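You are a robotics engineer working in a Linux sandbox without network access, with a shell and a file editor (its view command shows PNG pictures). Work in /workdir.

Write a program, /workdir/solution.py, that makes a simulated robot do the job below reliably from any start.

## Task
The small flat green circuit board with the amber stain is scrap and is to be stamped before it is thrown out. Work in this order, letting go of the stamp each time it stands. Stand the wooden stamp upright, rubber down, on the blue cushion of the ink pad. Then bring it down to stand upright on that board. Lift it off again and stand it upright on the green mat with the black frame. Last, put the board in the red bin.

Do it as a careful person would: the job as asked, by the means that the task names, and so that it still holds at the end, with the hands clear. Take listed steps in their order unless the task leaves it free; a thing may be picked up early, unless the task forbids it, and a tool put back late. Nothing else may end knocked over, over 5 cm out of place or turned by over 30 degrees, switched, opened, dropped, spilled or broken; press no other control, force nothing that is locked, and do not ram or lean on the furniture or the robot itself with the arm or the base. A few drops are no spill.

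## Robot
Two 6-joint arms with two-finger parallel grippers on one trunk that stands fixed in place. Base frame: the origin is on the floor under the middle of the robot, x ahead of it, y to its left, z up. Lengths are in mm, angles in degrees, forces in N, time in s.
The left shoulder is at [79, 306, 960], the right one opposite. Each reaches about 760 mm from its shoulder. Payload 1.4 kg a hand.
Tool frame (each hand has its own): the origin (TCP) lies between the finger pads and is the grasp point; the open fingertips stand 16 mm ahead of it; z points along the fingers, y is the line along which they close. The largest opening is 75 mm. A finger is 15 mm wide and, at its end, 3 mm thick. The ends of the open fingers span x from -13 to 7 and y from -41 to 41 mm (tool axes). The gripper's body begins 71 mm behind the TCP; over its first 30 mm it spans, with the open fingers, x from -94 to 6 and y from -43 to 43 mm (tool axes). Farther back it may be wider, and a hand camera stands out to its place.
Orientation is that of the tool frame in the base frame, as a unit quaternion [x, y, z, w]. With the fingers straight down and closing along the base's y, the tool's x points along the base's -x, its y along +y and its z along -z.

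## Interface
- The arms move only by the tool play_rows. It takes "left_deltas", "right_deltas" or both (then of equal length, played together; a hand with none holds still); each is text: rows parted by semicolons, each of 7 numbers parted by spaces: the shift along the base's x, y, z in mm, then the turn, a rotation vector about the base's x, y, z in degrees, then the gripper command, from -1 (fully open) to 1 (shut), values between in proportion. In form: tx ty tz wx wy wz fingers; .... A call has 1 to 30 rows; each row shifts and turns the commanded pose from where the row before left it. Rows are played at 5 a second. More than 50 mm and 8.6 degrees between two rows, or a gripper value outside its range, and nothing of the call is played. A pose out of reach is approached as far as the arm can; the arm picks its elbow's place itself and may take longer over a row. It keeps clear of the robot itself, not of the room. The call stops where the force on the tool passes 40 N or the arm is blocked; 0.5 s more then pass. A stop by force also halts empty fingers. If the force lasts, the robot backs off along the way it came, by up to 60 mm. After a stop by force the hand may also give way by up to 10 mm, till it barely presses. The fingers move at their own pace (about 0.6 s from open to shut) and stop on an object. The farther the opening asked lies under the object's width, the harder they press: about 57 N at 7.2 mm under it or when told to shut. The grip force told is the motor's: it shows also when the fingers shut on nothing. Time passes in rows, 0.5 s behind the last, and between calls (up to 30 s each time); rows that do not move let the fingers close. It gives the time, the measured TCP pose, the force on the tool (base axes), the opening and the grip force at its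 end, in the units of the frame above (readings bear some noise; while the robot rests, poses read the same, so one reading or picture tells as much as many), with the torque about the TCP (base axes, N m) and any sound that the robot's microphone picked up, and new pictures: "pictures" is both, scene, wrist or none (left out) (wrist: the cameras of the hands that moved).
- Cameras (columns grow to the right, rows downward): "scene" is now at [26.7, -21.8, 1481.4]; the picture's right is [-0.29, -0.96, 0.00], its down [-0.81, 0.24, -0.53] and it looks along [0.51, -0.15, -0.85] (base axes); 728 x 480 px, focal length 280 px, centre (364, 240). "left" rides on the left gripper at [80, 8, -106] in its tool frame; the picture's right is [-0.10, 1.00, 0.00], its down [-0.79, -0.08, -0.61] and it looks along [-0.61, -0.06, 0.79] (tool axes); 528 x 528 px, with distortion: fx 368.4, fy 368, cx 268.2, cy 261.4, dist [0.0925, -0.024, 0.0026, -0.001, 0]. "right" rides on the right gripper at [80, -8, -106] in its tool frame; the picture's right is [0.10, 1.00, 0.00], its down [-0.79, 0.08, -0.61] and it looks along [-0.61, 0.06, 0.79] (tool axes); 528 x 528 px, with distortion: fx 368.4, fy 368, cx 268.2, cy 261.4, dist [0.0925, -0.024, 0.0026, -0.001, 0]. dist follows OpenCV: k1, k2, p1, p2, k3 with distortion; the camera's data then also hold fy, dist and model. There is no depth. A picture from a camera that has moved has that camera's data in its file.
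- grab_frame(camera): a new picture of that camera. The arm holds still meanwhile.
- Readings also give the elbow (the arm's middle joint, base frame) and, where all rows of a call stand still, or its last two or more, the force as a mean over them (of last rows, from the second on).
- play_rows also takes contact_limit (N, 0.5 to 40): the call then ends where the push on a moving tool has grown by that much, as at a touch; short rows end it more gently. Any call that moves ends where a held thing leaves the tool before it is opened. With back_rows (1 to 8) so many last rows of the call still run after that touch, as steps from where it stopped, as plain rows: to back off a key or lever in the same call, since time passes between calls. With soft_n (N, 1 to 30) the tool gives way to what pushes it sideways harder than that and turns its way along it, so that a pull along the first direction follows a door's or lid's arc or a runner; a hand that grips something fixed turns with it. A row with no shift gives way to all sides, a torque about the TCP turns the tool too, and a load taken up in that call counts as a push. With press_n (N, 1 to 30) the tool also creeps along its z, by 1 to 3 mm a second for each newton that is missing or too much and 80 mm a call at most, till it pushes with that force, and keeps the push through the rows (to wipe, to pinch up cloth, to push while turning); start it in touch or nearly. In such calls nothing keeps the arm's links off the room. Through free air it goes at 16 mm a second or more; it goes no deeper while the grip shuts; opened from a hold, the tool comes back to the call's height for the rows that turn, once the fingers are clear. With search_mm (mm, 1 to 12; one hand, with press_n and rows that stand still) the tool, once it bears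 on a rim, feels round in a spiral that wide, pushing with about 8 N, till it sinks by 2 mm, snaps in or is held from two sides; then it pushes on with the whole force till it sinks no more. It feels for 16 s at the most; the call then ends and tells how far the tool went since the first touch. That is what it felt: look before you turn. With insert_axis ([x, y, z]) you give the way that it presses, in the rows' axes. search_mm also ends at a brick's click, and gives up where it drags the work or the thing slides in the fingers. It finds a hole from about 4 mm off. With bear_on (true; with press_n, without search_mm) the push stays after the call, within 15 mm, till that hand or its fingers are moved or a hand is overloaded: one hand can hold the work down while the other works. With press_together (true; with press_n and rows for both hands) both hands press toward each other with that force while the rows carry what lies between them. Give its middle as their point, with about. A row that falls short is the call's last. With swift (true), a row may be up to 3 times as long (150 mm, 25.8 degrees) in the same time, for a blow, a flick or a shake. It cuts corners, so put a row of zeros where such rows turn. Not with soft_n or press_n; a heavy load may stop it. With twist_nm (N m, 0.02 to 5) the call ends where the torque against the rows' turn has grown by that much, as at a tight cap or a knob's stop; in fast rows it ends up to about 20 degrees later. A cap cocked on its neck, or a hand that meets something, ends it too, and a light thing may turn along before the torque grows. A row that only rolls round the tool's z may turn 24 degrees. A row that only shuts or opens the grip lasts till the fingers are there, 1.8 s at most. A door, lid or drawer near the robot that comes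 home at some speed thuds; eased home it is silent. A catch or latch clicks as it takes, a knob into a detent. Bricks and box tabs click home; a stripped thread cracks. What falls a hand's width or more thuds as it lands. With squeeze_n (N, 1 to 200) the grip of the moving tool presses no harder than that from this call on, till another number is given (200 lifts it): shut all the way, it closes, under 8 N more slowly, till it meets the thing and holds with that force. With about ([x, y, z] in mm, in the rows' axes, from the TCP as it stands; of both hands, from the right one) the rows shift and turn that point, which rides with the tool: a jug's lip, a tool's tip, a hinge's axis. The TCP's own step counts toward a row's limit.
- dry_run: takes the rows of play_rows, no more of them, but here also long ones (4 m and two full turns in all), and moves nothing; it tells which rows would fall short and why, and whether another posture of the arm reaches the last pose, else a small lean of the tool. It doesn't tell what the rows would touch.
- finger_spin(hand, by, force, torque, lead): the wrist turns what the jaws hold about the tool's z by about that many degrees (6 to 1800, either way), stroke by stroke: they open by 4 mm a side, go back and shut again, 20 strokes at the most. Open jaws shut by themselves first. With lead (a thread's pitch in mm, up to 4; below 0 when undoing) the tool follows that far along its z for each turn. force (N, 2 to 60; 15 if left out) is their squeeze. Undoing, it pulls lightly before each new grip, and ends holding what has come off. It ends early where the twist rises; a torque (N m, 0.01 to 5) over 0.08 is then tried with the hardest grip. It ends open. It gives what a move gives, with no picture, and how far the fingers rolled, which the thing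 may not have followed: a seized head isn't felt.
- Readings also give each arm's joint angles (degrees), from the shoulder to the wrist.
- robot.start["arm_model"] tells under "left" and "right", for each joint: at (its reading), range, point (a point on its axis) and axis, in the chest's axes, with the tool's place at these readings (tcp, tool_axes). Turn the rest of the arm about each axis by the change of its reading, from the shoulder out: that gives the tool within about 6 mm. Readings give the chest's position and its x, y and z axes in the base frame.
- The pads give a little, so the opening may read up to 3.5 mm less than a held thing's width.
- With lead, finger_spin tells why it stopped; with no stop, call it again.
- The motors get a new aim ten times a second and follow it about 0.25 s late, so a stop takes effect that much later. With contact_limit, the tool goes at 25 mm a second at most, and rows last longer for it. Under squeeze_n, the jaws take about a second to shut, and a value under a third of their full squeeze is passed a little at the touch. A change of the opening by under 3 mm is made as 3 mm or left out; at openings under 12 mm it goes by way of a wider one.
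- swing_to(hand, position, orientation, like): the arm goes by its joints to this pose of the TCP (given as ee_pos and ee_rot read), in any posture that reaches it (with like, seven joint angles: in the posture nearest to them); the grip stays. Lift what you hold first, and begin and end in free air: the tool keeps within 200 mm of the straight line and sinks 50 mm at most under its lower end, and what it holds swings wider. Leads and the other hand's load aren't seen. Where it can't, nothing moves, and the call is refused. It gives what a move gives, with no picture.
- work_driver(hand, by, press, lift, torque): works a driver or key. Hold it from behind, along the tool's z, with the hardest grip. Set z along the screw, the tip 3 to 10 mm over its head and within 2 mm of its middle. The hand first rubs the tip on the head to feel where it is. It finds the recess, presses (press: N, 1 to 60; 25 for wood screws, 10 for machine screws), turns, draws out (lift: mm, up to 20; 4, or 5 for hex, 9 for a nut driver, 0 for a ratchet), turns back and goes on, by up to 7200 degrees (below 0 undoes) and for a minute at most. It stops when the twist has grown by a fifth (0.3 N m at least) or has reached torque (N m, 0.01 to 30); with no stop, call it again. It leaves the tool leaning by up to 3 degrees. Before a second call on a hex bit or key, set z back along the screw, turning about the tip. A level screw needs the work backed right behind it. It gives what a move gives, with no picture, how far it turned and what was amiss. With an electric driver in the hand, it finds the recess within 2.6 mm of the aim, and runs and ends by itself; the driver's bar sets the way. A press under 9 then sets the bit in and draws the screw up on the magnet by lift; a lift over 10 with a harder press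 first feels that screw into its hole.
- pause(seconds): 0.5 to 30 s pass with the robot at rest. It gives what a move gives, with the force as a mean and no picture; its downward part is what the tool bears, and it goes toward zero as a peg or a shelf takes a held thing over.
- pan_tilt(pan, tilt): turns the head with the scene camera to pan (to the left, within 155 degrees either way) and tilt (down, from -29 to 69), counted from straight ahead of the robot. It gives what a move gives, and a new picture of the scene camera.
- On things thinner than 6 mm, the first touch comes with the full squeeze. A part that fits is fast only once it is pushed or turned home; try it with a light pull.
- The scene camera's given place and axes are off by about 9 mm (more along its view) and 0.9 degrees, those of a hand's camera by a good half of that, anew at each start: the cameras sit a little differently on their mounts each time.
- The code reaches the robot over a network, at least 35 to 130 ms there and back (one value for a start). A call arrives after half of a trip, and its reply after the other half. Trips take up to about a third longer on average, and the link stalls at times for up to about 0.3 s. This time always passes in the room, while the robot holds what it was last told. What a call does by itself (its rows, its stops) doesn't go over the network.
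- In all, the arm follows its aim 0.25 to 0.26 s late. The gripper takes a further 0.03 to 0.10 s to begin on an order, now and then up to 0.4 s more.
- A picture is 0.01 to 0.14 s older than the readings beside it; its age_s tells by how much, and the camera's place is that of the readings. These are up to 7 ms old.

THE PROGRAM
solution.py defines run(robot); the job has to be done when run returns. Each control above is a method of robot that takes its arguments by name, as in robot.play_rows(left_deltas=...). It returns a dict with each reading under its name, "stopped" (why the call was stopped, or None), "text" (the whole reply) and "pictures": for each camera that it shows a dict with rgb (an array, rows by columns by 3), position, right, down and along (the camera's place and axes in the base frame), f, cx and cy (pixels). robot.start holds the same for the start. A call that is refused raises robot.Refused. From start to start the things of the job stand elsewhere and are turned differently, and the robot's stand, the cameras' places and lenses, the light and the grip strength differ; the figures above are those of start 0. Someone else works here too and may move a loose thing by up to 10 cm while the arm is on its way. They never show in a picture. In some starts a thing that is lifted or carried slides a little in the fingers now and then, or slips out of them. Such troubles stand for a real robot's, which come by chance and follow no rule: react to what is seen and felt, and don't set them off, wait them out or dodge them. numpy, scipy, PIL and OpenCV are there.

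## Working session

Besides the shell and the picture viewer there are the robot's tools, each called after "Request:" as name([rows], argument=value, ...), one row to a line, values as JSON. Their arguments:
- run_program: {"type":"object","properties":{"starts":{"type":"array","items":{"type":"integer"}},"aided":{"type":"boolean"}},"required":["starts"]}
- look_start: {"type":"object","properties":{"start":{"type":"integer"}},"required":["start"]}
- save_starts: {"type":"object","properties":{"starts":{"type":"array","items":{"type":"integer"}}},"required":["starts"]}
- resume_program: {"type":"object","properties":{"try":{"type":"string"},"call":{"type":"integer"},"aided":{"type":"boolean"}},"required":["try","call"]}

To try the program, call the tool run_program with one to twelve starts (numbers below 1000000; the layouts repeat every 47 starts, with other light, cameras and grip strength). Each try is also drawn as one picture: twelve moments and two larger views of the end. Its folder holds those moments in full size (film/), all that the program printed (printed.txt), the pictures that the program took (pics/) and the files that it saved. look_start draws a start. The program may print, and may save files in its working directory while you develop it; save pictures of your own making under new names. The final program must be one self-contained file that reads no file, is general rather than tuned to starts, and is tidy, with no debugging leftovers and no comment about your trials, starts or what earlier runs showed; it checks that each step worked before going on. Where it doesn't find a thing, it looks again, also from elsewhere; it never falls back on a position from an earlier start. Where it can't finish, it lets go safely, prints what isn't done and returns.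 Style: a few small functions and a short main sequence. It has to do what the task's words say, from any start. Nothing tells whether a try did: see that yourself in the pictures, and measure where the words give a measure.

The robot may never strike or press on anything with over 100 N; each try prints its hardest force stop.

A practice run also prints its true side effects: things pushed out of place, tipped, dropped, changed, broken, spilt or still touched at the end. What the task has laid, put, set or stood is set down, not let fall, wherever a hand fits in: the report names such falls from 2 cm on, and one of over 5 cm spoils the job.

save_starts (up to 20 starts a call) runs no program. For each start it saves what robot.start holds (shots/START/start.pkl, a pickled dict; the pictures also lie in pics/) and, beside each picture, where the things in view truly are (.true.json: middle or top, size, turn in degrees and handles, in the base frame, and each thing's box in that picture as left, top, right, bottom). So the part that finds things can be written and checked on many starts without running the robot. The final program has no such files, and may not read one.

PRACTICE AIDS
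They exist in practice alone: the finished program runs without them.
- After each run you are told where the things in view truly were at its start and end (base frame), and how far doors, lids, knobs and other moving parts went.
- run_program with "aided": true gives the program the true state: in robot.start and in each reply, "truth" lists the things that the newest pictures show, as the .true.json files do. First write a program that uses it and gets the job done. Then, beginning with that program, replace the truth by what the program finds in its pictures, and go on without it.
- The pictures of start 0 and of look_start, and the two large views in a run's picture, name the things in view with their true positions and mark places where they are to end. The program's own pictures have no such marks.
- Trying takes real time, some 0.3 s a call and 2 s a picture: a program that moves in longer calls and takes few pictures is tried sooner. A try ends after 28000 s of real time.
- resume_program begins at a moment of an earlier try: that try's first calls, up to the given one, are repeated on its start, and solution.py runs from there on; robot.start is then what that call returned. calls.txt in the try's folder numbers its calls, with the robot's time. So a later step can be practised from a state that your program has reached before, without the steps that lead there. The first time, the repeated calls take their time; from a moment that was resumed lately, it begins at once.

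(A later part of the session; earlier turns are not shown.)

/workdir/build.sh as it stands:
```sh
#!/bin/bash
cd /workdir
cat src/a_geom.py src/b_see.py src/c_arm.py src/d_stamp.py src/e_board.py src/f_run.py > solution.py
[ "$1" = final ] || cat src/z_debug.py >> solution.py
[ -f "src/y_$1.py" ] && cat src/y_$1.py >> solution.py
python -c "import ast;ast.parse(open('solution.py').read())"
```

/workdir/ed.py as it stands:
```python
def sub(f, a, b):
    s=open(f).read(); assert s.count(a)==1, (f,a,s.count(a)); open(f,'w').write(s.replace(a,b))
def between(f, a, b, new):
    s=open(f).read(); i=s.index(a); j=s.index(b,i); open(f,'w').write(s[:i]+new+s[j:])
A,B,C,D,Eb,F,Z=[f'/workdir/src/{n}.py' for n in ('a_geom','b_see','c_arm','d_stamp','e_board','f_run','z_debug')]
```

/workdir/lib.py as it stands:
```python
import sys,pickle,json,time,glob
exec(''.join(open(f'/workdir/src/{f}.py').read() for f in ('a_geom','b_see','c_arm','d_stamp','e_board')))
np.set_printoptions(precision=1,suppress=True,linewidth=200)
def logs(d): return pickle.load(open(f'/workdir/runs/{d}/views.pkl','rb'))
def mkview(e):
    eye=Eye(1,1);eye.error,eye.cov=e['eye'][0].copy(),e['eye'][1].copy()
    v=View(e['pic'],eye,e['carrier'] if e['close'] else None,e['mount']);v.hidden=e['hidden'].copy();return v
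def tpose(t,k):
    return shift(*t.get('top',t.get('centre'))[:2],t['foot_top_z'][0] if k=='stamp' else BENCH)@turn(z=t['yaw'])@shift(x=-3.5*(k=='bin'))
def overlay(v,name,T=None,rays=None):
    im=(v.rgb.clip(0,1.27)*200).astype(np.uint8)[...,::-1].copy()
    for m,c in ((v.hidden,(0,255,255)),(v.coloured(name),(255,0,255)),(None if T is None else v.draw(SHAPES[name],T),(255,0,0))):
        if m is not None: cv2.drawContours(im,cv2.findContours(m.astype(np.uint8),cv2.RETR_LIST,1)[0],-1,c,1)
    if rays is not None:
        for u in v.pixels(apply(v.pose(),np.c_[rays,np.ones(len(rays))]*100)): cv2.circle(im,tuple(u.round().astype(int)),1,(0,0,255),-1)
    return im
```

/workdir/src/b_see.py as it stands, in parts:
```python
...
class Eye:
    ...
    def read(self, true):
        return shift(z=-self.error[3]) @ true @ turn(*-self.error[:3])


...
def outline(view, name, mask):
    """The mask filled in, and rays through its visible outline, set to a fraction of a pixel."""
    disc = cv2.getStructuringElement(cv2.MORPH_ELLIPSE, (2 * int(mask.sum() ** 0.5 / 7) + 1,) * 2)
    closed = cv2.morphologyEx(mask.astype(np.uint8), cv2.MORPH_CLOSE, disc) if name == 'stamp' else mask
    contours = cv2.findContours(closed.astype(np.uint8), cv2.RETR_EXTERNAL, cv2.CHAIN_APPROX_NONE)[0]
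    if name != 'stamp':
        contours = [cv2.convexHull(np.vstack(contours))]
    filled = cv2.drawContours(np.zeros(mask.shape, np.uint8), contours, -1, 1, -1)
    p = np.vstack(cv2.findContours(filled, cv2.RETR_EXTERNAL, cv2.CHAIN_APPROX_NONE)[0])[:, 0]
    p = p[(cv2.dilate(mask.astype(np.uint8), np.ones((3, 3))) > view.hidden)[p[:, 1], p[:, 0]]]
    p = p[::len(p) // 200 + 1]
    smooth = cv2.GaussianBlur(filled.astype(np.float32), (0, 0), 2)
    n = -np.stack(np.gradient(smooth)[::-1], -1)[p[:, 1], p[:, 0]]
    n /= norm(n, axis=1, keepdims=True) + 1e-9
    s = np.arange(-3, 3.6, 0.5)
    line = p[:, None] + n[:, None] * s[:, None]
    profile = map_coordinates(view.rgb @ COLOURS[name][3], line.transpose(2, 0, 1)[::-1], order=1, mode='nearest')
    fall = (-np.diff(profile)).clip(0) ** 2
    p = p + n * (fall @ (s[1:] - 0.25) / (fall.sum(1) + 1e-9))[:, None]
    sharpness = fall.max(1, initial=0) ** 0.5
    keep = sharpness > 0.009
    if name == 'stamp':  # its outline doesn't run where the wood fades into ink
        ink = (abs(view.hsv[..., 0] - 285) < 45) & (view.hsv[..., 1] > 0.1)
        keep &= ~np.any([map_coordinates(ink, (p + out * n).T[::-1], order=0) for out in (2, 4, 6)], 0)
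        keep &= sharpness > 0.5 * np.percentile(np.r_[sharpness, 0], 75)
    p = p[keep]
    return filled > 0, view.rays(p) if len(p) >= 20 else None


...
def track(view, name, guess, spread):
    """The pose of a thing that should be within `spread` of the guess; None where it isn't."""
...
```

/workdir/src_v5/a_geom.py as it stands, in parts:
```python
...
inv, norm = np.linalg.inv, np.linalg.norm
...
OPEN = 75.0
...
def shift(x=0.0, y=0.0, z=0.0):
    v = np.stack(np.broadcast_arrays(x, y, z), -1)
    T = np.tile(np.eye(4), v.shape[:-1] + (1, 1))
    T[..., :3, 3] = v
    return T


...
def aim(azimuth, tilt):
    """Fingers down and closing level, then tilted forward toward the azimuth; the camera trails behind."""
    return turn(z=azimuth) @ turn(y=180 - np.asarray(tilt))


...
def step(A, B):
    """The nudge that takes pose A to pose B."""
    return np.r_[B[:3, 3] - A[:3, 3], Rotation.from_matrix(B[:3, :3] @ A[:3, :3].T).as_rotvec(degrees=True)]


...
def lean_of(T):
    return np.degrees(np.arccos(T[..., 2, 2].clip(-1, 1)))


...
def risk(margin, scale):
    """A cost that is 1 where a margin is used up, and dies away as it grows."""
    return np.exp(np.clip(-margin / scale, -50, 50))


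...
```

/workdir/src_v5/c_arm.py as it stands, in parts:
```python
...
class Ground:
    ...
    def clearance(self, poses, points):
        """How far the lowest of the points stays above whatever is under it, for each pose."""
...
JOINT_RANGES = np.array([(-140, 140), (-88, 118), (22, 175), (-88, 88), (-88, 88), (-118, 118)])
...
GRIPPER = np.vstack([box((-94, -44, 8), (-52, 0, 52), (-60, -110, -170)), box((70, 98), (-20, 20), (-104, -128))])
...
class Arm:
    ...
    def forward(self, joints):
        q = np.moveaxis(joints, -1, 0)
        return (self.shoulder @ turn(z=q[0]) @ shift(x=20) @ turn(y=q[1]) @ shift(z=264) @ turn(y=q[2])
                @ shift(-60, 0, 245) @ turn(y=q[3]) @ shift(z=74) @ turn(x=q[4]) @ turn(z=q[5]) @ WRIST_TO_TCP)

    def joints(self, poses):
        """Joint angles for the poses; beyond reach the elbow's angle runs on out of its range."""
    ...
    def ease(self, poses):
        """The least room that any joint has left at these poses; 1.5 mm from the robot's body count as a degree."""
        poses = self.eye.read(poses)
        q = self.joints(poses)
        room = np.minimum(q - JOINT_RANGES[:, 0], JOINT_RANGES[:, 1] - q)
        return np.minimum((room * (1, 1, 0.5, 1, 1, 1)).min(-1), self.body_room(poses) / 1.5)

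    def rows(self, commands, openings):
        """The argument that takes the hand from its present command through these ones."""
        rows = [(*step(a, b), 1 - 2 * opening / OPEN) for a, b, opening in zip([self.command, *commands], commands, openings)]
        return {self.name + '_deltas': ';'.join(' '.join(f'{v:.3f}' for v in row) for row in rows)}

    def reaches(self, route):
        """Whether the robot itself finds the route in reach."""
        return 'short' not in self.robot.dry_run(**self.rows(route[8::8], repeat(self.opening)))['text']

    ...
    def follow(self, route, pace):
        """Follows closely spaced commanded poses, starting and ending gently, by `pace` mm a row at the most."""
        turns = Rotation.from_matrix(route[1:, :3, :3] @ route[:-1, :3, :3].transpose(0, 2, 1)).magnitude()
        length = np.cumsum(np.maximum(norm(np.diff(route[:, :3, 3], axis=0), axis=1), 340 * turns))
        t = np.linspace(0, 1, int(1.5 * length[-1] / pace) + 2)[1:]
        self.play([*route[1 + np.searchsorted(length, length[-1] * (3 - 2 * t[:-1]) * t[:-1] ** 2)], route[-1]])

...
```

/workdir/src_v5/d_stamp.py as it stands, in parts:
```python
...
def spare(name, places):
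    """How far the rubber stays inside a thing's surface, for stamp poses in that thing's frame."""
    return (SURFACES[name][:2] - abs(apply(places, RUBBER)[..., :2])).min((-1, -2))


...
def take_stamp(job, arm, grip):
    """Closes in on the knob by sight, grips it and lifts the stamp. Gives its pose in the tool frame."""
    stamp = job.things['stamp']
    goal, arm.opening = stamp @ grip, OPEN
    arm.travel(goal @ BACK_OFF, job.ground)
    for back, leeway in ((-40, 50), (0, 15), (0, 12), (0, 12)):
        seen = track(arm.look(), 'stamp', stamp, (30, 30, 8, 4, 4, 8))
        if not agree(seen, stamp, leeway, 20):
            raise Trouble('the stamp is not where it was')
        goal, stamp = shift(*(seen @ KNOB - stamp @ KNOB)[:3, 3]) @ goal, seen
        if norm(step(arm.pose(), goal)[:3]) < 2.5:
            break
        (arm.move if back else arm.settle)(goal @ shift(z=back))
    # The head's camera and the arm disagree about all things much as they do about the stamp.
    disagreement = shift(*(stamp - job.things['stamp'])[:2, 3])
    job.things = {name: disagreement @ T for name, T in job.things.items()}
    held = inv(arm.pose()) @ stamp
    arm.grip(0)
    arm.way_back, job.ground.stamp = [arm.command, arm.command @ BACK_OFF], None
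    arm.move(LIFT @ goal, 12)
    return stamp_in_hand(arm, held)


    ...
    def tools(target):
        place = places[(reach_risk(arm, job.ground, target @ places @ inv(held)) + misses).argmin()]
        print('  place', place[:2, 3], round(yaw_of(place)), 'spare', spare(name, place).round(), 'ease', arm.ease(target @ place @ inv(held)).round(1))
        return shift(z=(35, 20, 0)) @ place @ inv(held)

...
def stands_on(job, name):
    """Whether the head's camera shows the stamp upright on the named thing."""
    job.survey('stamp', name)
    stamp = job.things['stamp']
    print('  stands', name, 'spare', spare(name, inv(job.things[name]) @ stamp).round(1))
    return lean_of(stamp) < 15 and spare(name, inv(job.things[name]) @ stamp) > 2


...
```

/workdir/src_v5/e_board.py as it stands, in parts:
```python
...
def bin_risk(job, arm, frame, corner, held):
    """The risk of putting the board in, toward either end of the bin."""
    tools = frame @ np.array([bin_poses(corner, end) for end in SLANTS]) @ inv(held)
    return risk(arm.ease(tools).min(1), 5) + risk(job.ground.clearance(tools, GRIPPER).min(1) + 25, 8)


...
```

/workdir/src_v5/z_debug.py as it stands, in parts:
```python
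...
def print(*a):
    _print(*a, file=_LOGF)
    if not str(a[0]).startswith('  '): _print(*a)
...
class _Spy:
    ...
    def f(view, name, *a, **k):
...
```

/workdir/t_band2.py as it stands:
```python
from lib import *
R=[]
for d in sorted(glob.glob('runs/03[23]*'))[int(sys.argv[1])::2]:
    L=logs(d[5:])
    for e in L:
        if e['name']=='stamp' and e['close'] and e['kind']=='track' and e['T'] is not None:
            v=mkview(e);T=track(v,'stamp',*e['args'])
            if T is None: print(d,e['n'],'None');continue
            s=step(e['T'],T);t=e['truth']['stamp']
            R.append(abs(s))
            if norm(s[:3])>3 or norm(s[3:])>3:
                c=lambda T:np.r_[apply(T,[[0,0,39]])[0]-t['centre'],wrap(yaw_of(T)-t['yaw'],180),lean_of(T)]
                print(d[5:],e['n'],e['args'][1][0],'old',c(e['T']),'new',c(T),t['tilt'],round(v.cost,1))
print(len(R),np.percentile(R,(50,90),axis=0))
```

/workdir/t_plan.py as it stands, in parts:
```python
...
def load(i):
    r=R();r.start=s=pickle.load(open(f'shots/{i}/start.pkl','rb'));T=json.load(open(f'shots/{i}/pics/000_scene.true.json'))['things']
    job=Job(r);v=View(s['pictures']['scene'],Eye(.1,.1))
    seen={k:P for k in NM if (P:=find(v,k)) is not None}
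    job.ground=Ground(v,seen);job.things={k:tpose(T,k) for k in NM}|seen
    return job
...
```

```bash
cd /workdir && python3 -c "
import pickle
s=pickle.load(open('shots/0/start.pkl','rb'))
m=s['arm_model']['left']
for k,v in m.items(): print(k,v)
" 2>&1 | cut -c1-260; cat > t_q.py <<'E'
from t_plan import *
job=load(45);a=job.arms[0]
print(a.joints(a.read()), step(a.forward(a.joints(a.read())),a.read()))
for x in range(750,790,4):
    T=shift(x,127,985)@aim(-3,73);q=a.joints(T);q2=q+(22-q[2]).clip(0)*np.array((0,-.49,1,-.51,0,0))
    print(x,q,step(T,a.forward(q2)))
E
python3 t_q.py
```

```text
at [-16.47, 25.98, 0.0, 94.29, 59.45, 90.23, -17.08]
range [[-148.0, 173.0], [-88.0, 118.0], [0.0, 0.0], [2.0, 175.0], [-88.0, 88.0], [2.0, 178.0], [-118.0, 118.0]]
point [[60.0, 300.0, -40.9], [79.2, 305.6, 0.0], [79.2, 305.6, 0.0], [190.1, 338.4, 237.3], [422.0, 407.0, 165.6], [460.2, 418.4, 91.8], [422.5, 407.3, 56.3]]
axis [[0.0, 0.0, -1.0], [-0.2836, 0.9589, 0.0], [0.0, 0.0, 0.0], [-0.2836, 0.9589, 0.0], [-0.2836, 0.9589, 0.0], [0.9589, 0.2836, 0.0049], [-0.0036, -0.0052, 1.0]]
slides [False, False, False, False, False, False, False]
tcp [378.9, 408.5, -74.8]
tool_axes [[-0.9999, 0.0106, -0.0035], [0.0106, 0.9999, 0.0052], [0.0036, 0.0052, -1.0]]
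[53.  25.1 95.1 59.3 -0.3 52.8] [ 0.  0. -0.  0. -0.  0.]
750 [-16.9  58.8  44.7   4.  -13.3  -4.1] [ 0.  0. -0. -0. -0.  0.]
754 [-16.8  60.5  41.4   5.5 -13.2  -4.1] [ 0. -0.  0. -0. -0. -0.]
758 [-16.7  62.4  37.8   7.3 -13.1  -4.1] [-0.  0. -0.  0.  0. -0.]
762 [-16.6  64.7  33.5   9.4 -13.   -4. ] [ 0.  0. -0.  0.  0.  0.]
766 [-16.4  67.5  27.9  12.1 -12.8  -4. ] [0. 0. 0. 0. 0. 0.]
770 [-16.3  72.9  17.1  17.5 -12.7  -4. ] [-1.   0.3 -0.2  0.   0.   0. ]
774 [-16.2  75.4  12.2  19.8 -12.6  -3.9] [-4.5  1.3 -1.2  0.   0.   0. ]
778 [-16.1  76.3  10.6  20.6 -12.5  -3.9] [-7.9  2.3 -2.1 -0.  -0.  -0. ]
782 [-16.   77.2   8.9  21.3 -12.4  -3.9] [-11.4   3.3  -3.   -0.   -0.    0. ]
786 [-15.9  78.2   7.2  22.1 -12.3  -3.8] [-14.8   4.2  -4.   -0.   -0.   -0. ]
```

```bash
cd /workdir && python3 - <<'E'
from ed import *
sub(C,'''    def rows(self, commands, openings):
        """The argument that takes the hand from its present command through these ones."""
        rows = [(*step(a, b), 1 - 2 * opening / OPEN) for a, b, opening in zip([self.command, *commands], commands, openings)]
''','''    def within_reach(self, commands):
        """The commanded poses, each drawn in as far as the joints' ranges need; the elbow stays a little bent."""
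        q = self.joints(commands)
        q = q + np.outer((30 - q[:, 2]).clip(0), (0, -0.5, 1, -0.5, 0, 0))
        return self.forward(q.clip(*(JOINT_RANGES + (1, -1)).T))

    def rows(self, commands, openings):
        """The argument that takes the hand from its present command through these ones."""
        rows = [(*step(a, b), 1 - 2 * opening / OPEN)
                for a, b, opening in zip([self.command, *commands], commands, openings)]
''')
sub(C,'''        turns = Rotation.from_matrix(route[1:''','''        route = self.within_reach(route)
        turns = Rotation.from_matrix(route[1:''')
sub(C,"self.rows(route[8::8], repeat","self.rows(self.within_reach(route[8::8]), repeat")
sub(D,"((-40, 50), (0, 15), (0, 12), (0, 12))","((-40, 50), (0, 25), (0, 15), (0, 15))")
sub(D,'''    return lean_of(stamp) < 15 and spare(name, inv(job.things[name]) @ stamp) > 2
''','''    least = -4 if name == 'mat' else 2  # the frame is a part of the mat
    return lean_of(stamp) < 15 and spare(name, inv(job.things[name]) @ stamp) > least
''')
sub(Eb,'''    return risk(arm.ease(tools).min(1), 5) + risk(job.ground.clearance(tools, GRIPPER).min(1) + 25, 8)
''','''    ease = np.minimum(arm.ease(tools).min(1), arm.ease(tools[:, -1] @ shift(z=-30)))
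    return risk(ease, 5) + risk(job.ground.clearance(tools, GRIPPER).min(1) + 25, 8)
''')
E
./build.sh && cat t_sum.py && cat t_plan2.py
```

```text
import sys,os,re
for d in sorted(os.listdir('runs')):
    if not any(d.startswith(p) for p in sys.argv[1:]): continue
    L=open(f'runs/{d}/log.txt').read().split('\n');o=[]
    for i,l in enumerate(L):
        w=l.split()
        if l.startswith('  goal'): o.append('t%+.0f'%float(w[-1]))
        if l.startswith('  stands'): o.append(w[1][0]+'%.0f'%float(w[-1]))
        if l.startswith('  TRUE'): o[-1]+='/%.0f'%float(w[3])+('' if w[-1]=='0' else '!tilt'+w[-1])
        if l.startswith('  slid '): o.append('S')
        if l.startswith('  heights'): o.append('h%.0f,%.0f'%(float(w[1]),float(w[2])))
        if l.startswith('  green') and int(w[1]): o.append('g%.2f'%(int(w[1])/int(w[2])))
        if l.startswith('Setback'): o.append('<%s @%s>'%(l[9:40],next(x.split()[0 if x[2]!=' ' else 1] for x in L[i::-1] if re.match(r' +>? ?\d+ ',x))))
        if l.startswith('  #'): o.append('#'+l[4:90])
        if l.startswith(('Not done','Trace')): o.append(l[:40])
    print(d,' '.join(o))
exec(open('t_plan.py').read().split("if __name__")[0])
_p=print
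for i in range(int(sys.argv[1]),47,2):
    job=load(i);job.ground.stamp=None;out=[];t0=time.time()
    print=lambda *a:out.append(' '.join(map(str,a[1:])))
    try:
        g,goal=plan_board(job,job.arms[1],job.things['board'],.3)
        if g is None: g,goal=plan_board(job,job.arms[1],goal,.3)
        out=[' '.join(out[0].split()[1:4]+out[0].split()[5:]),str(g is not None)]
    except Exception as e: out.append(repr(e))
    _p(i,' | '.join(out),'%.1fs'%(time.time()-t0))
```

Request:
run_program(starts=[92,139,103,96,99,186], aided=true)

```text
start 92: the program ran to its end; ended at 366 s after 218 calls; force stops 0; side effects: none; picture: runs/034_start92/film.png
truly, at the start (base frame, mm): rubber stamp middle [452.0, 480.0, 924.0], turned -111.0 degrees; ink pad top [553.0, 487.0, 899.0], turned 178.0 degrees; freshly soldered board middle [494.0, 99.0, 887.0], turned 113.0 degrees; cleaning jig middle [790.0, 100.0, 889.0], turned -90.0 degrees; red reject bin top [530.0, -144.0, 888.0], turned 79.0 degrees; red reject bin middle [530.0, -143.0, 907.0], turned 79.0 degrees; ink pad middle [552.0, 451.0, 893.0], turned 178.0 degrees
truly, at the end (base frame, mm): rubber stamp middle [772.0, 125.0, 927.0], turned -179.0 degrees; ink pad top [553.0, 487.0, 899.0], turned 178.0 degrees; freshly soldered board middle [530.0, -139.0, 924.0], turned 78.0 degrees; cleaning jig middle [790.0, 100.0, 889.0], turned -90.0 degrees; ink pad middle [552.0, 451.0, 893.0], turned 178.0 degrees
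truly, parts that move: blue return button slides from 0 (shut) to 4 (open) mm: -0 at the start, -0 to -0 on the way, -0 at the end; conveyor main switch turns from -45 (shut) to 45 (open) degrees: 45 at the start, 45 to 45 on the way, 45 at the end; red stop button slides from 0 (shut) to 4 (open) mm: -0 at the start, -0 to -0 on the way, -0 at the end; green send button slides from 0 (shut) to 4 (open) mm: -0 at the start, -0 to -0 on the way, -0 at the end; bowl feeder switch turns from -12 (shut) to 12 (open) degrees: -12 at the start, -12 to -12 on the way, -12 at the end; feed rate dial turns from -45 (shut) to 45 (open) degrees: -45 at the start, -45 to -45 on the way, -45 at the end; hexagon socket turns from 0 (shut) to 360 (open) degrees: 0 at the start, 0 to 0 on the way, 0 at the end; driver spindle slides from 0 (shut) to 8 (open) mm: -0 at the start, -0 to -0 on the way, -0 at the end
Setback: the stamp is not where it was.
Done.
end t 365.7 calls 218 cpu 79

start 139: the program ran to its end; ended at 311 s after 201 calls; force stops 0; side effects: none; picture: runs/034_start139/film.png
truly, at the start (base frame, mm): rubber stamp middle [452.0, 480.0, 924.0], turned -111.0 degrees; ink pad top [553.0, 487.0, 899.0], turned 178.0 degrees; freshly soldered board middle [494.0, 99.0, 887.0], turned 113.0 degrees; cleaning jig middle [790.0, 100.0, 889.0], turned -90.0 degrees; red reject bin top [530.0, -144.0, 888.0], turned 79.0 degrees; red reject bin middle [530.0, -143.0, 907.0], turned 79.0 degrees; ink pad middle [552.0, 451.0, 893.0], turned 178.0 degrees
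truly, at the end (base frame, mm): rubber stamp middle [768.0, 131.0, 927.0], turned 91.0 degrees; ink pad top [553.0, 487.0, 899.0], turned 178.0 degrees; freshly soldered board middle [532.0, -139.0, 925.0], turned 80.0 degrees; cleaning jig middle [790.0, 100.0, 889.0], turned -90.0 degrees; ink pad middle [552.0, 451.0, 893.0], turned 178.0 degrees
truly, parts that move: conveyor main switch turns from -45 (shut) to 45 (open) degrees: 45 at the start, 45 to 45 on the way, 45 at the end; green send button slides from 0 (shut) to 4 (open) mm: -0 at the start, -0 to -0 on the way, -0 at the end; red stop button slides from 0 (shut) to 4 (open) mm: -0 at the start, -0 to -0 on the way, -0 at the end; blue return button slides from 0 (shut) to 4 (open) mm: -0 at the start, -0 to -0 on the way, -0 at the end; bowl feeder switch turns from -12 (shut) to 12 (open) degrees: -12 at the start, -12 to -12 on the way, -12 at the end; feed rate dial turns from -45 (shut) to 45 (open) degrees: -45 at the start, -45 to -45 on the way, -45 at the end; hexagon socket turns from 0 (shut) to 360 (open) degrees: 0 at the start, 0 to 0 on the way, 0 at the end; driver spindle slides from 0 (shut) to 8 (open) mm: -0 at the start, -0 to -0 on the way, -0 at the end
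Done.
end t 310.6 calls 201 cpu 48

start 103: the program ran to its end; ended at 319 s after 223 calls; force stops 0; side effects: none; picture: runs/034_start103/film.png
truly, at the start (base frame, mm): rubber stamp middle [623.0, 206.0, 924.0], turned 48.0 degrees; ink pad top [527.0, 40.0, 899.0], turned -57.0 degrees; freshly soldered board middle [524.0, -199.0, 887.0], turned 83.0 degrees; cleaning jig middle [790.0, -200.0, 889.0], turned -90.0 degrees; red reject bin middle [551.0, -445.0, 907.0], turned -157.0 degrees; ink pad middle [558.0, 60.0, 893.0], turned -57.0 degrees; route card middle [720.0, 250.0, 886.0], turned -90.0 degrees
truly, at the end (base frame, mm): rubber stamp middle [782.0, -195.0, 927.0], turned -89.0 degrees; ink pad top [528.0, 40.0, 899.0], turned -57.0 degrees; freshly soldered board middle [561.0, -450.0, 924.0], turned 17.0 degrees; cleaning jig middle [790.0, -200.0, 889.0], turned -90.0 degrees; red reject bin top [566.0, -452.0, 888.0], turned -162.0 degrees; red reject bin middle [564.0, -453.0, 907.0], turned -162.0 degrees
truly, parts that move: conveyor main switch turns from -45 (shut) to 45 (open) degrees: 45 at the start, 45 to 45 on the way, 45 at the end; green send button slides from 0 (shut) to 4 (open) mm: -0 at the start, -0 to -0 on the way, -0 at the end; red stop button slides from 0 (shut) to 4 (open) mm: -0 at the start, -0 to -0 on the way, -0 at the end; blue return button slides from 0 (shut) to 4 (open) mm: -0 at the start, -0 to -0 on the way, -0 at the end; feed rate dial turns from -45 (shut) to 45 (open) degrees: -45 at the start, -45 to -45 on the way, -45 at the end; hexagon socket turns from 0 (shut) to 360 (open) degrees: 0 at the start, 0 to 0 on the way, 0 at the end; driver spindle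 slides from 0 (shut) to 8 (open) mm: -0 at the start, -0 to -0 on the way, -0 at the end; bowl feeder switch turns from -12 (shut) to 12 (open) degrees: -12 at the start, -12 to -12 on the way, -12 at the end
Done.
end t 318.8 calls 223 cpu 38

start 96: the program ran to its end; ended at 361 s after 247 calls; force stops 0; side effects: none; picture: runs/034_start96/film.png
truly, at the start (base frame, mm): rubber stamp middle [655.0, 135.0, 924.0], turned 57.0 degrees; ink pad top [535.0, -34.0, 899.0], turned -92.0 degrees; freshly soldered board middle [531.0, -200.0, 887.0], turned -58.0 degrees; cleaning jig middle [790.0, -200.0, 889.0], turned -90.0 degrees; red reject bin middle [576.0, -465.0, 907.0], turned -177.0 degrees; ink pad middle [571.0, -35.0, 893.0], turned -92.0 degrees; route card middle [720.0, 250.0, 886.0], turned -90.0 degrees
truly, at the end (base frame, mm): rubber stamp middle [783.0, -232.0, 927.0], turned 118.0 degrees; ink pad top [535.0, -34.0, 899.0], turned -92.0 degrees; freshly soldered board middle [586.0, -462.0, 924.0], turned 2.0 degrees; cleaning jig middle [790.0, -200.0, 889.0], turned -90.0 degrees; red reject bin middle [587.0, -467.0, 907.0], turned -180.0 degrees
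truly, parts that move: feed rate dial turns from -45 (shut) to 45 (open) degrees: -45 at the start, -45 to -45 on the way, -45 at the end; conveyor main switch turns from -45 (shut) to 45 (open) degrees: 45 at the start, 45 to 45 on the way, 45 at the end; bowl feeder switch turns from -12 (shut) to 12 (open) degrees: -12 at the start, -12 to -12 on the way, -12 at the end; blue return button slides from 0 (shut) to 4 (open) mm: -0 at the start, -0 to -0 on the way, -0 at the end; green send button slides from 0 (shut) to 4 (open) mm: -0 at the start, -0 to -0 on the way, -0 at the end; red stop button slides from 0 (shut) to 4 (open) mm: -0 at the start, -0 to -0 on the way, -0 at the end; hexagon socket turns from 0 (shut) to 360 (open) degrees: 0 at the start, 0 to 0 on the way, 0 at the end; driver spindle slides from 0 (shut) to 8 (open) mm: -0 at the start, -0 to -0 on the way, -0 at the end
Setback: the stamp does not stand upright on the cushion.
Done.
end t 361.2 calls 247 cpu 42

start 99: the program ran to its end; ended at 315 s after 221 calls; force stops 0; side effects: none; picture: runs/034_start99/film.png
truly, at the start (base frame, mm): rubber stamp middle [429.0, 181.0, 924.0], turned -27.0 degrees; ink pad top [433.0, 43.0, 899.0], turned 176.0 degrees; freshly soldered board middle [400.0, -188.0, 887.0], turned 60.0 degrees; cleaning jig middle [690.0, -300.0, 889.0], turned -90.0 degrees; red reject bin top [400.0, -557.0, 888.0], turned -107.0 degrees; red reject bin middle [400.0, -558.0, 907.0], turned -107.0 degrees; route card middle [620.0, 150.0, 886.0], turned -90.0 degrees; ink pad middle [431.0, 7.0, 893.0], turned 176.0 degrees; grey screw dish middle [660.0, -530.0, 892.0], turned -90.0 degrees; antistatic brush middle [590.0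, -70.0, 902.0], turned -80.0 degrees; hexagon socket middle [655.0, -631.0, 916.0], turned to 0.0 degrees (shut 0.0, open 360.0)
truly, at the end (base frame, mm): rubber stamp middle [688.0, -304.0, 927.0], turned 91.0 degrees; ink pad top [433.0, 43.0, 899.0], turned 176.0 degrees; freshly soldered board middle [416.0, -543.0, 924.0], turned -109.0 degrees; cleaning jig middle [690.0, -300.0, 889.0], turned -90.0 degrees; red reject bin top [410.0, -563.0, 888.0], turned -109.0 degrees; red reject bin middle [410.0, -564.0, 907.0], turned -109.0 degrees
truly, parts that move: hexagon socket turns from 0 (shut) to 360 (open) degrees: 0 at the start, 0 to 0 on the way, 0 at the end; blue return button slides from 0 (shut) to 4 (open) mm: -0 at the start, -0 to -0 on the way, -0 at the end; red stop button slides from 0 (shut) to 4 (open) mm: -0 at the start, -0 to -0 on the way, -0 at the end; conveyor main switch turns from -45 (shut) to 45 (open) degrees: 45 at the start, 45 to 45 on the way, 45 at the end; green send button slides from 0 (shut) to 4 (open) mm: -0 at the start, -0 to -0 on the way, -0 at the end; bowl feeder switch turns from -12 (shut) to 12 (open) degrees: -12 at the start, -12 to -12 on the way, -12 at the end; feed rate dial turns from -45 (shut) to 45 (open) degrees: -45 at the start, -45 to -45 on the way, -45 at the end; driver spindle slides from 0 (shut) to 8 (open) mm: -0 at the start, -0 to -0 on the way, -0 at the end
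Done.
end t 314.5 calls 221 cpu 34

start 186: the program ran to its end; ended at 325 s after 202 calls; force stops 0; side effects: none; picture: runs/034_start186/film.png
truly, at the start (base frame, mm): rubber stamp middle [452.0, 480.0, 924.0], turned -111.0 degrees; ink pad top [553.0, 487.0, 899.0], turned 178.0 degrees; freshly soldered board middle [494.0, 99.0, 887.0], turned 113.0 degrees; cleaning jig middle [790.0, 100.0, 889.0], turned -90.0 degrees; red reject bin top [530.0, -144.0, 888.0], turned 79.0 degrees; red reject bin middle [530.0, -143.0, 907.0], turned 79.0 degrees; ink pad middle [552.0, 451.0, 893.0], turned 178.0 degrees; driver spindle middle [755.0, -255.0, 916.0], slid to -0.0 (shut 0.0, open 8.0)
truly, at the end (base frame, mm): rubber stamp middle [776.0, 129.0, 927.0], turned 90.0 degrees; ink pad top [553.0, 487.0, 899.0], turned 178.0 degrees; freshly soldered board middle [530.0, -140.0, 924.0], turned 79.0 degrees; cleaning jig middle [790.0, 100.0, 889.0], turned -90.0 degrees; ink pad middle [552.0, 451.0, 893.0], turned 178.0 degrees
truly, parts that move: driver spindle slides from 0 (shut) to 8 (open) mm: -0 at the start, -0 to -0 on the way, -0 at the end; conveyor main switch turns from -45 (shut) to 45 (open) degrees: 45 at the start, 45 to 45 on the way, 45 at the end; green send button slides from 0 (shut) to 4 (open) mm: -0 at the start, -0 to -0 on the way, -0 at the end; red stop button slides from 0 (shut) to 4 (open) mm: -0 at the start, -0 to -0 on the way, -0 at the end; blue return button slides from 0 (shut) to 4 (open) mm: -0 at the start, -0 to -0 on the way, -0 at the end; bowl feeder switch turns from -12 (shut) to 12 (open) degrees: -12 at the start, -12 to -12 on the way, -12 at the end; feed rate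 dial turns from -45 (shut) to 45 (open) degrees: -45 at the start, -45 to -45 on the way, -45 at the end; hexagon socket turns from 0 (shut) to 360 (open) degrees: 0 at the start, 0 to 0 on the way, 0 at the end
Done.
end t 324.5 calls 202 cpu 51
```

```bash
cd /workdir && python3 t_sum.py 034; grep -B12 -A3 "^Setback" runs/034_start92/log.txt | cut -c1-200;  grep -B22 -A3 "^Setback" runs/034_start96/log.txt | cut -c1-200
```

```text
034_start103 t+2 c6/14 t-0 b22/25 t-0 m30/28 S S h-5,-0 g0.43 m29/28
034_start139 t-1 c4/11 t-1 b20/32 t+1 m16/14 S h-4,1 g0.47 m16/14
034_start186 t+0 c13/12 t-3 b30/33 t-1 m23/23 S h-4,-2 g0.47 m22/23
034_start92 t-0 c11/13 t-1 b24/33 <the stamp is not where it was. @96> t+0 m4/4 S h-6,-2 g0.55 m4/4
034_start96 t+2 c1/9 <the stamp does not stand uprigh @49> t+0 c2/9 t-1 b28/27 t+5 m16/16 S S h-8,-2 g0.45 m16/16
034_start99 t+1 c13/14 t-1 b30/30 t-11 m34/34 S S h-5,-4 g0.32 m34/34
  86 find stamp head ov 0.82 [503.3  93.  882.3] yaw 112 lean 2.3 err [ 5.2 -5. ] -1 true z 890.0 tilt 0 
  86 track stamp head ov 0.82 [501.1  92.8 886. ] yaw 112 lean 3.5 err [ 2.2 -5.6] -1 true z 890.0 tilt 0 
  plan mat left 1.93 tilt 70 5
   > 88 follow travel take_stamp [416.6  81.9 973.8] lag [-1.2  2.4 -1.4 -0.2  0.1  0.3] F [-0.7  1.6 -0.1] w 74.9
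  89 track stamp hand ov 0.84 [499.7  92.1 894.5] yaw 110 lean 0.4 err [ 2.4 -4.9] -3 true z 890.0 tilt 0 
   > 90 follow move take_stamp [452.7  86.2 971.3] lag [-4.2 -0.1 -0.8  0.1  0.   0.2] F [-2.5  1.6 -0.4] w 74.9
  91 track stamp hand ov 0.84 [500.1  95.2 894.5] yaw 111 lean 1.0 err [ 2.4 -1.7] -2 true z 890.0 tilt 0 
   > 92 follow move settle [489.7  95.  958.5] lag [-4.9  0.3 -2.   0.1  0.2  0.2] F [-3.3  1.1 -0.1] w 74.9
   > 93 follow move settle [495.1  93.3 962.4] lag [-3.8 -1.1  0.2 -0.3 -0.1  0.3] F [-3.5  2.2  1. ] w 74.9
   > 94 follow move settle [495.6  94.  962.6] lag [-2.8 -1.6  2.1 -0.6 -0.4  0.4] F [-1.3 -0.8  1.3] w 74.9
   > 95 follow move settle [495.9  94.1 962.6] lag [-1.6 -2.1  4.  -0.3 -0.5  0.2] F [ 0.4 -0.7  1.5] w 74.9
  96 track stamp hand ov 0.42  
Setback: the stamp is not where it was.
   > 97 grip let_go let_go [495.8  94.2 962.4] lag [-1.7 -2.   3.8 -0.3 -0.5  0.2] F [ 0.2 -0.8  2.4] w 74.9
   > 98 follow let_go let_go [441.3  84.5 989.4] lag [ 0.3 -2.  -1.9  0.3  0.  -0.1] F [ 3.  -3.1  0. ] w 74.9
   > 99 grip let_go let_go [ 190.6 -530.2 1079.2] lag [ 0.6 -0.2 -0.8  0.3  0.1  0. ] F [ 0.3 -1.  -0.9] w 74.9
  place [0. 0.] 0 spare 16.0 ease 18.9
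   > 31 follow travel approach [ 473.1   35.3 1016. ] lag [ -0.8   0.5 -14.1   0.9   1.5  -0.6] F [ 0.   0.7 -2.8] w 29.1
  32 find cushion hand ov 0.96 [529.1 -46.4 885. ] yaw 88 lean 0.0 err [ -5.9 -12.4] 0 true z 0 tilt None [ -1.1   2.4   1.6 -13.6]
   > 34 follow travel approach [ 530.9  -42.8 1007.9] lag [ 1.6  3.2  1.6  0.  -0.2  0.2] F [-5.3  6.  -3.1] w 29.1
  35 track cushion hand ov 0.84 [531.5 -47.6 883.1] yaw 88 lean 0.1 err [ -3.5 -13.6] 0 true z 0 tilt None [ -1.1   2.4   1.6 -13.6]
   > 36 follow move settle [531.8 -43.7 994.2] lag [ 0.1  3.3  4.8  0.5 -0.1  0.1] F [ 1.4 -0.4  1. ] w 29.1
   > 37 follow move settle [531.6 -46.  986.3] lag [-0.1  3.9  1.3  0.3 -0.   0.2] F [ 0.3 -0.5  0.8] w 29.1
   > 38 follow move settle [531.2 -46.1 986.1] lag [-0.6  4.7 -1.7  0.3  0.2  0.3] F [-3.9  4.7 -2.7] w 29.1
   > 39 follow move settle [532.3 -49.  992. ] lag [-0.   2.6  1.2  0.   0.1  0.2] F [-5.4  6.  -3. ] w 29.1
  40 track stamp hand ov 0.77 [531.6 -49.8 920. ] yaw 88 lean 0.6 err [ -5.1 -12.5] -1 true z 920.0 tilt 1 
   > 41 follow move touch_down [532.2 -48.6 971.9] lag [ 0.3  1.2 -6.2  0.2  0.9  0.1] F [ 2.8 -2.5  1.3] w 29.1
   > 42 follow move touch_down [534.5 -50.6 971.4] lag [ 2.6 -0.8  1.3 -0.5 -0.1  0.3] F [ 6.5 -7.   3.3] w 29.1
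   > 43 follow move touch_down [536.1 -50.8 971.4] lag [ 4.2 -1.   5.3 -0.6 -1.   0.8] F [ 7.4 -6.3  3.2] w 29.1
  goal [531.5 -47.6 897.1] touched at 2.2779484092994835
   > 44 follow relax set_stamp [536.7 -50.  971.2] lag [ 0.6  0.8 -0.2  0.  -0.   0. ] F [-1.4  1.3 -1. ] w 29.1
   > 45 grip set_stamp stand_stamp [536.5 -50.1 971.2] lag [ 0.4  0.7 -0.2  0.  -0.   0. ] F [ 3.9 -1.8  1.4] w 74.9
   > 46 follow move set_stamp [ 475.9  -54.9 1013.3] lag [ 4.  -2.3 -5.   0.2  0.4 -0.3] F [ 4.2 -4.7  1.4] w 74.9
   > 48 follow travel park [ 189.6  529.2 1091.7] lag [-0.4 -0.8 -1.9  0.   0.1  0.1] F [-0.3 -1.  -2.1] w 74.9
  49 find stamp head ov 0.80 [554.3 -54.7 884. ] yaw 91 lean 0.9 err [ 12.9 -15.2] 1 true z 899.0 tilt 0 
  49 track stamp head ov 0.79 [542.6 -53.9 897.4] yaw 91 lean 2.3 err [  0.1 -14.4] 1 true z 899.0 tilt 0 
  stands cushion spare 1.4
  TRUE cushion spare 9.0 tilt 0
Setback: the stamp does not stand upright on the cushion.
   > 50 grip let_go let_go [ 189.7  529.3 1091.9] lag [-0.3 -0.7 -1.7  0.   0.1  0.1] F [ 0.4 -0.3 -2.1] w 74.9
   > 51 grip let_go let_go [ 190.6 -529.4 1077.9] lag [ 0.6  0.6 -2.1  0.5  0.3  0.1] F [-0.4  1.2 -0.7] w 75.0
  52 find stamp head ov 0.81 [554.6 -54.8 883.8] yaw 91 lean 0.8 err [ 13.1 -15.2] 1 true z 899.0 tilt 0 
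```

```bash
cd /workdir && cat > t_band.py <<'E'
from lib import *
import lib
_o=outline;keep={}
def outline(view,name,mask):
    r=_o(view,name,mask);keep['r']=r[1];return r
_f=fit
def fit(*a,**k):
    r=_f(*a,**k);keep.setdefault('f',[]).append(r);return r
lib.outline=outline;lib.fit=fit;ims=[]
L={e['n']:e for e in logs(sys.argv[1]) if e['close'] and e['name']=='stamp'}
for n in map(int,sys.argv[2:]):
    keep.clear();e=L[n];v=mkview(e);T=track(v,'stamp',*e['args'])
    print(n,None if T is None else T[:3,3],e['args'][0][:3,3],lean_of(e['args'][0]),[(f[0][:3,3],round(f[1],1)) for f in keep['f']],v.last)
    ims.append(overlay(v,'stamp',min(keep['f'],key=lambda f:f[1])[0],keep['r']))
cv2.imwrite('/tmp/m.png',np.hstack(ims))
E
python3 t_band.py 034_start92 91 96
```

```text
91 [500.1  95.2 894.5] [499.7  92.1 894.5] 0.38560721169476 [(array([500.1,  95.2, 894.5]), np.float64(5.1)), (array([500.1,  95.2, 894.5]), np.float64(5.1)), (array([500.1,  95.2, 894.5]), np.float64(5.1)), (array([500.1,  95.2, 894.5]), np.float64(5.1))] 0.8394233384713029
96 None [500.1  95.2 894.5] 1.0450219381119585 [(array([497.7,  96.5, 894.6]), np.float64(72.3)), (array([462.4,  90.3, 901.3]), np.float64(59.4)), (array([496.2,  96.3, 894.6]), np.float64(73.0)), (array([462.4,  90.3, 901.3]), np.float64(59.4))] 0.4234557101334763
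```

View /tmp/m.png

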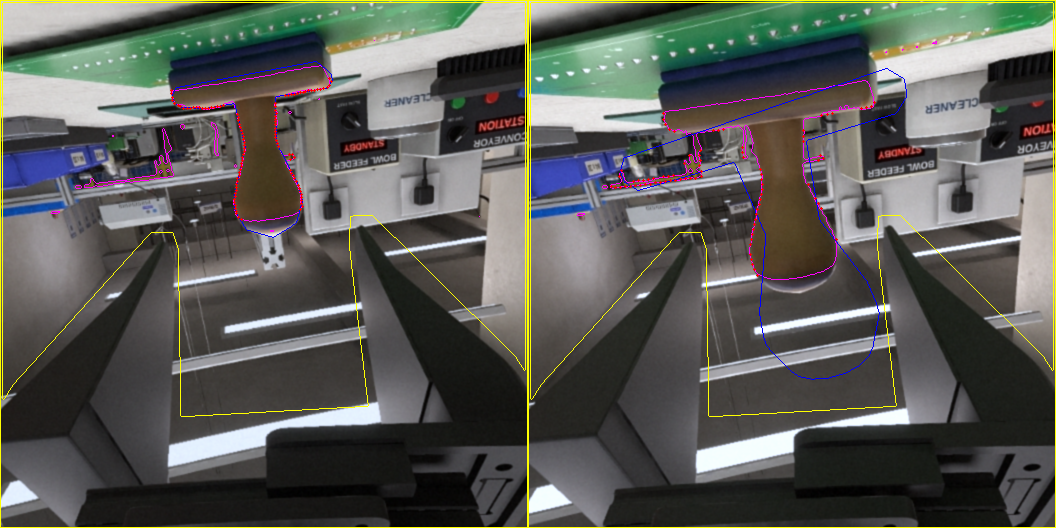

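```bash
cd /workdir && python3 - <<'E'
from ed import *
between(B,"    disc = cv2.getStructuringElement","    filled = cv2.drawContours","""    mask = closed = mask.astype(np.uint8)
    if name == 'stamp':  # thin things of a like colour are cut off, and gaps are bridged
        thin, wide = (cv2.getStructuringElement(cv2.MORPH_ELLIPSE, (2 * int(mask.sum() ** 0.5 / k) + 1,) * 2)
                      for k in (28, 7))
        mask = cv2.morphologyEx(mask, cv2.MORPH_OPEN, thin)
        closed = cv2.morphologyEx(mask, cv2.MORPH_CLOSE, wide)
    contours = cv2.findContours(closed, cv2.RETR_EXTERNAL, cv2.CHAIN_APPROX_NONE)[0]
    if not contours:
        return mask, None
    if name != 'stamp':
        contours = [cv2.convexHull(np.vstack(contours))]
""")
sub(B,"cv2.dilate(mask.astype(np.uint8), np.ones((3, 3))) > view.hidden","cv2.dilate(mask, np.ones((3, 3))) > view.hidden")
sub(D,'''    least = -4 if name == 'mat' else 2  # the frame is a part of the mat
    return lean_of(stamp) < 15 and spare(name, inv(job.things[name]) @ stamp) > least
''','''    return lean_of(stamp) < 15 and spare(name, inv(job.things[name]) @ stamp) > -3
''')
E
python3 t_band.py 034_start92 91 96; sed -i "s#runs/03\[23\]\*#runs/03[234]*#; s/ and e\['T'\] is not None:/:/; s/if T is None: print(d,e\['n'\],'None');continue/if T is None or e['T'] is None: print(d,e['n'],'old',e['T'] is not None,'new',T is not None);continue/" t_band2.py;  python3 t_band2.py 0 > /tmp/a.txt & python3 t_band2.py 1 > /tmp/b.txt; wait; cat /tmp/a.txt /tmp/b.txt
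```

```text
91 [500.3  95.2 894.5] [499.7  92.1 894.5] 0.38560721169476 [(array([500.3,  95.2, 894.5]), np.float64(5.0)), (array([500.3,  95.2, 894.5]), np.float64(5.0)), (array([500.3,  95.2, 894.5]), np.float64(5.0)), (array([500.3,  95.2, 894.5]), np.float64(5.0))] 0.8423640834168109
96 [498.6  96.5 894.6] [500.1  95.2 894.5] 1.0450219381119585 [(array([498.6,  96.5, 894.6]), np.float64(19.0)), (array([498.2,  96. , 895.9]), np.float64(30.1)), (array([498.6,  96.5, 894.6]), np.float64(19.0)), (array([498.2,  96. , 895.9]), np.float64(30.1))] 0.8537948949627288
032_start39 29 6 old [2.8 0.8 3.5 0.6 1. ] new [-3.5  4.7  8.1  0.3  2.7] 1 13.4
033_start49 61 30 old [ 5.3 -0.8 -1.2  0.5  0.9] new [ 8.3  0.5 -2.8  0.8  0.9] 0 2.8
033_start61 49 6 old [0.4 1.8 1.5 1.3 1.6] new [ 1.8 -1.8 -0.9  0.4  0.5] 1 3.3
033_start92 164 6 old [ -0.1 -13.   14.1   2.3  53.3] new [-3.3 -6.9 12.7  1.7 52.3] 82 24.8
033_start92 202 30 old [  3.6 -24.1 -10.7   1.2   2.6] new [ 1.3 -5.1 -7.2 -3.1  2.6] 0 3.1
033_start92 215 30 old [  3.7 -26.9 -11.1   3.5   2.1] new [ 1.3 -5.6 -7.4 -3.5  3.2] 0 3.8
033_start92 228 30 old [  3.  -25.  -10.5   2.5   2.4] new [ 1.2 -5.9 -7.2 -2.6  2.7] 0 4.2
033_start92 230 30 old [  3.  -18.3  -5.8   5.9   1.6] new [ 2.5 -6.8 -4.4 -1.1  2.5] 0 2.8
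034_start96 138 6 old [ 7.7 -2.3 -2.  -2.   1.6] new [ 9.3 -2.  -1.5 -0.6  4.2] 1 8.2
201 [[0.1 0.1 0.1 0.  0.1 0.1]
 [0.8 0.6 0.6 0.4 0.3 0.7]]
032_start42 30 6 old [ 1.8  0.5 -1.2 -1.4  0.2] new [ 3.2  0.6 -3.8 -1.2  4.6] 1 11.3
032_start42 107 6 old [ 0.1  5.3  4.9 -5.2  1.2] new [ 2.7  5.7  4.6 -1.8  1.7] 2 7.0
runs/034_start92 96 old False new True
183 [[0.1 0.1 0.  0.  0.1 0.1]
 [0.5 0.3 0.2 0.3 0.3 0.4]]
```

```bash
cd /workdir && python3 t_band.py 032_start39 29 && cp /tmp/m.png /tmp/m1.png && python3 t_band.py 032_start42 30 && cp /tmp/m.png /tmp/m2.png && python3 t_band.py 034_start96 138 && python3 -c "
import cv2,numpy as np
cv2.imwrite('/tmp/m.png',np.hstack([cv2.imread(f)[:400,60:460] for f in ('/tmp/m1.png','/tmp/m2.png','/tmp/m.png')]))"
```

```text
29 [411.6 383.2 909.1] [414.9 380.9 903.5] 2.3576453097203203 [(array([411.6, 383.2, 909.1]), np.float64(13.4)), (array([411.6, 383.2, 909.1]), np.float64(13.4)), (array([411.6, 383.2, 909.1]), np.float64(13.4)), (array([411.6, 383.2, 909.1]), np.float64(13.4))] 0.9509602834234571
30 [487.1 351.2 896.3] [487.7 350.9 895.5] 0.48322201376275187 [(array([487.1, 351.2, 896.3]), np.float64(11.3)), (array([487.1, 351.2, 896.3]), np.float64(11.3)), (array([484.9, 352.5, 898.6]), np.float64(24.3)), (array([484.9, 352.5, 898.5]), np.float64(24.3))] 0.873456970689756
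138 [ 544.1 -199.7  902.6] [ 545.  -201.4  902. ] 1.7687383755062438 [(array([ 544.1, -199.7,  902.6]), np.float64(8.2)), (array([ 544.1, -199.7,  902.6]), np.float64(8.2)), (array([ 544.2, -199.7,  902.6]), np.float64(8.3)), (array([ 544.2, -199.7,  902.6]), np.float64(8.3))] 0.8710653005801753
```

View /tmp/m.png

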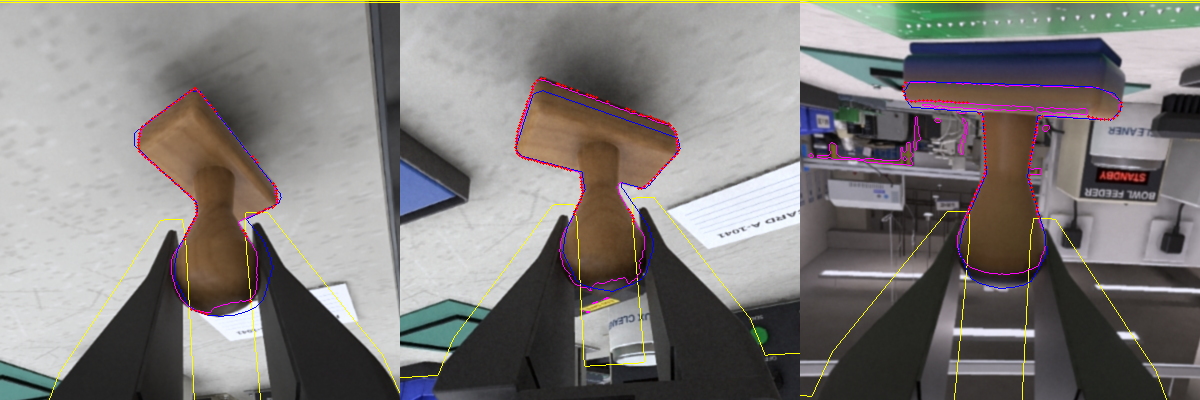

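```bash
cd /workdir && python3 - <<'E'
from ed import *
sub(B,"& (view.hsv[..., 1] > 0.1)","& (np.ptp(view.rgb, axis=2) > 0.05)")
E
python3 t_band2.py 0 > /tmp/a.txt & python3 t_band2.py 1 > /tmp/b.txt; wait; cat /tmp/a.txt /tmp/b.txt
```

```text
032_start32 29 6 old [ 0.  -4.3 -4.   2.   3.9] new [ 3.1 -2.  -7.5 -1.5  8.4] 1 20.0
032_start39 29 6 old [2.8 0.8 3.5 0.6 1. ] new [-3.5  4.7  8.1  0.3  2.7] 1 13.4
033_start49 61 30 old [ 5.3 -0.8 -1.2  0.5  0.9] new [ 8.2  0.4 -2.7  0.7  0.9] 0 2.8
033_start61 49 6 old [0.4 1.8 1.5 1.3 1.6] new [ 1.8 -1.7 -0.9  0.4  0.5] 1 4.0
033_start92 164 6 old [ -0.1 -13.   14.1   2.3  53.3] new [-3.3 -6.9 12.7  1.7 52.3] 82 24.8
033_start92 202 30 old [  3.6 -24.1 -10.7   1.2   2.6] new [ 1.3 -5.1 -7.2 -3.1  2.6] 0 3.1
033_start92 215 30 old [  3.7 -26.9 -11.1   3.5   2.1] new [ 1.2 -4.7 -7.2 -3.9  3.4] 0 3.6
033_start92 228 30 old [  3.  -25.  -10.5   2.5   2.4] new [ 1.3 -6.  -7.1 -4.1  3.8] 0 3.7
033_start92 230 30 old [  3.  -18.3  -5.8   5.9   1.6] new [ 2.5 -6.8 -4.4 -1.1  2.5] 0 2.8
034_start96 138 6 old [ 7.7 -2.3 -2.  -2.   1.6] new [ 9.3 -2.  -1.5 -0.7  4.2] 1 8.1
201 [[0.1 0.1 0.1 0.  0.1 0.1]
 [0.9 0.5 0.6 0.5 0.3 0.7]]
032_start42 30 6 old [ 1.8  0.5 -1.2 -1.4  0.2] new [ 3.2  0.6 -3.8 -1.2  4.6] 1 11.3
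032_start42 107 6 old [ 0.1  5.3  4.9 -5.2  1.2] new [ 2.8  5.7  4.6 -1.8  1.7] 2 7.0
runs/034_start92 96 old False new True
183 [[0.1 0.  0.  0.  0.1 0.1]
 [0.5 0.3 0.2 0.2 0.3 0.4]]
```

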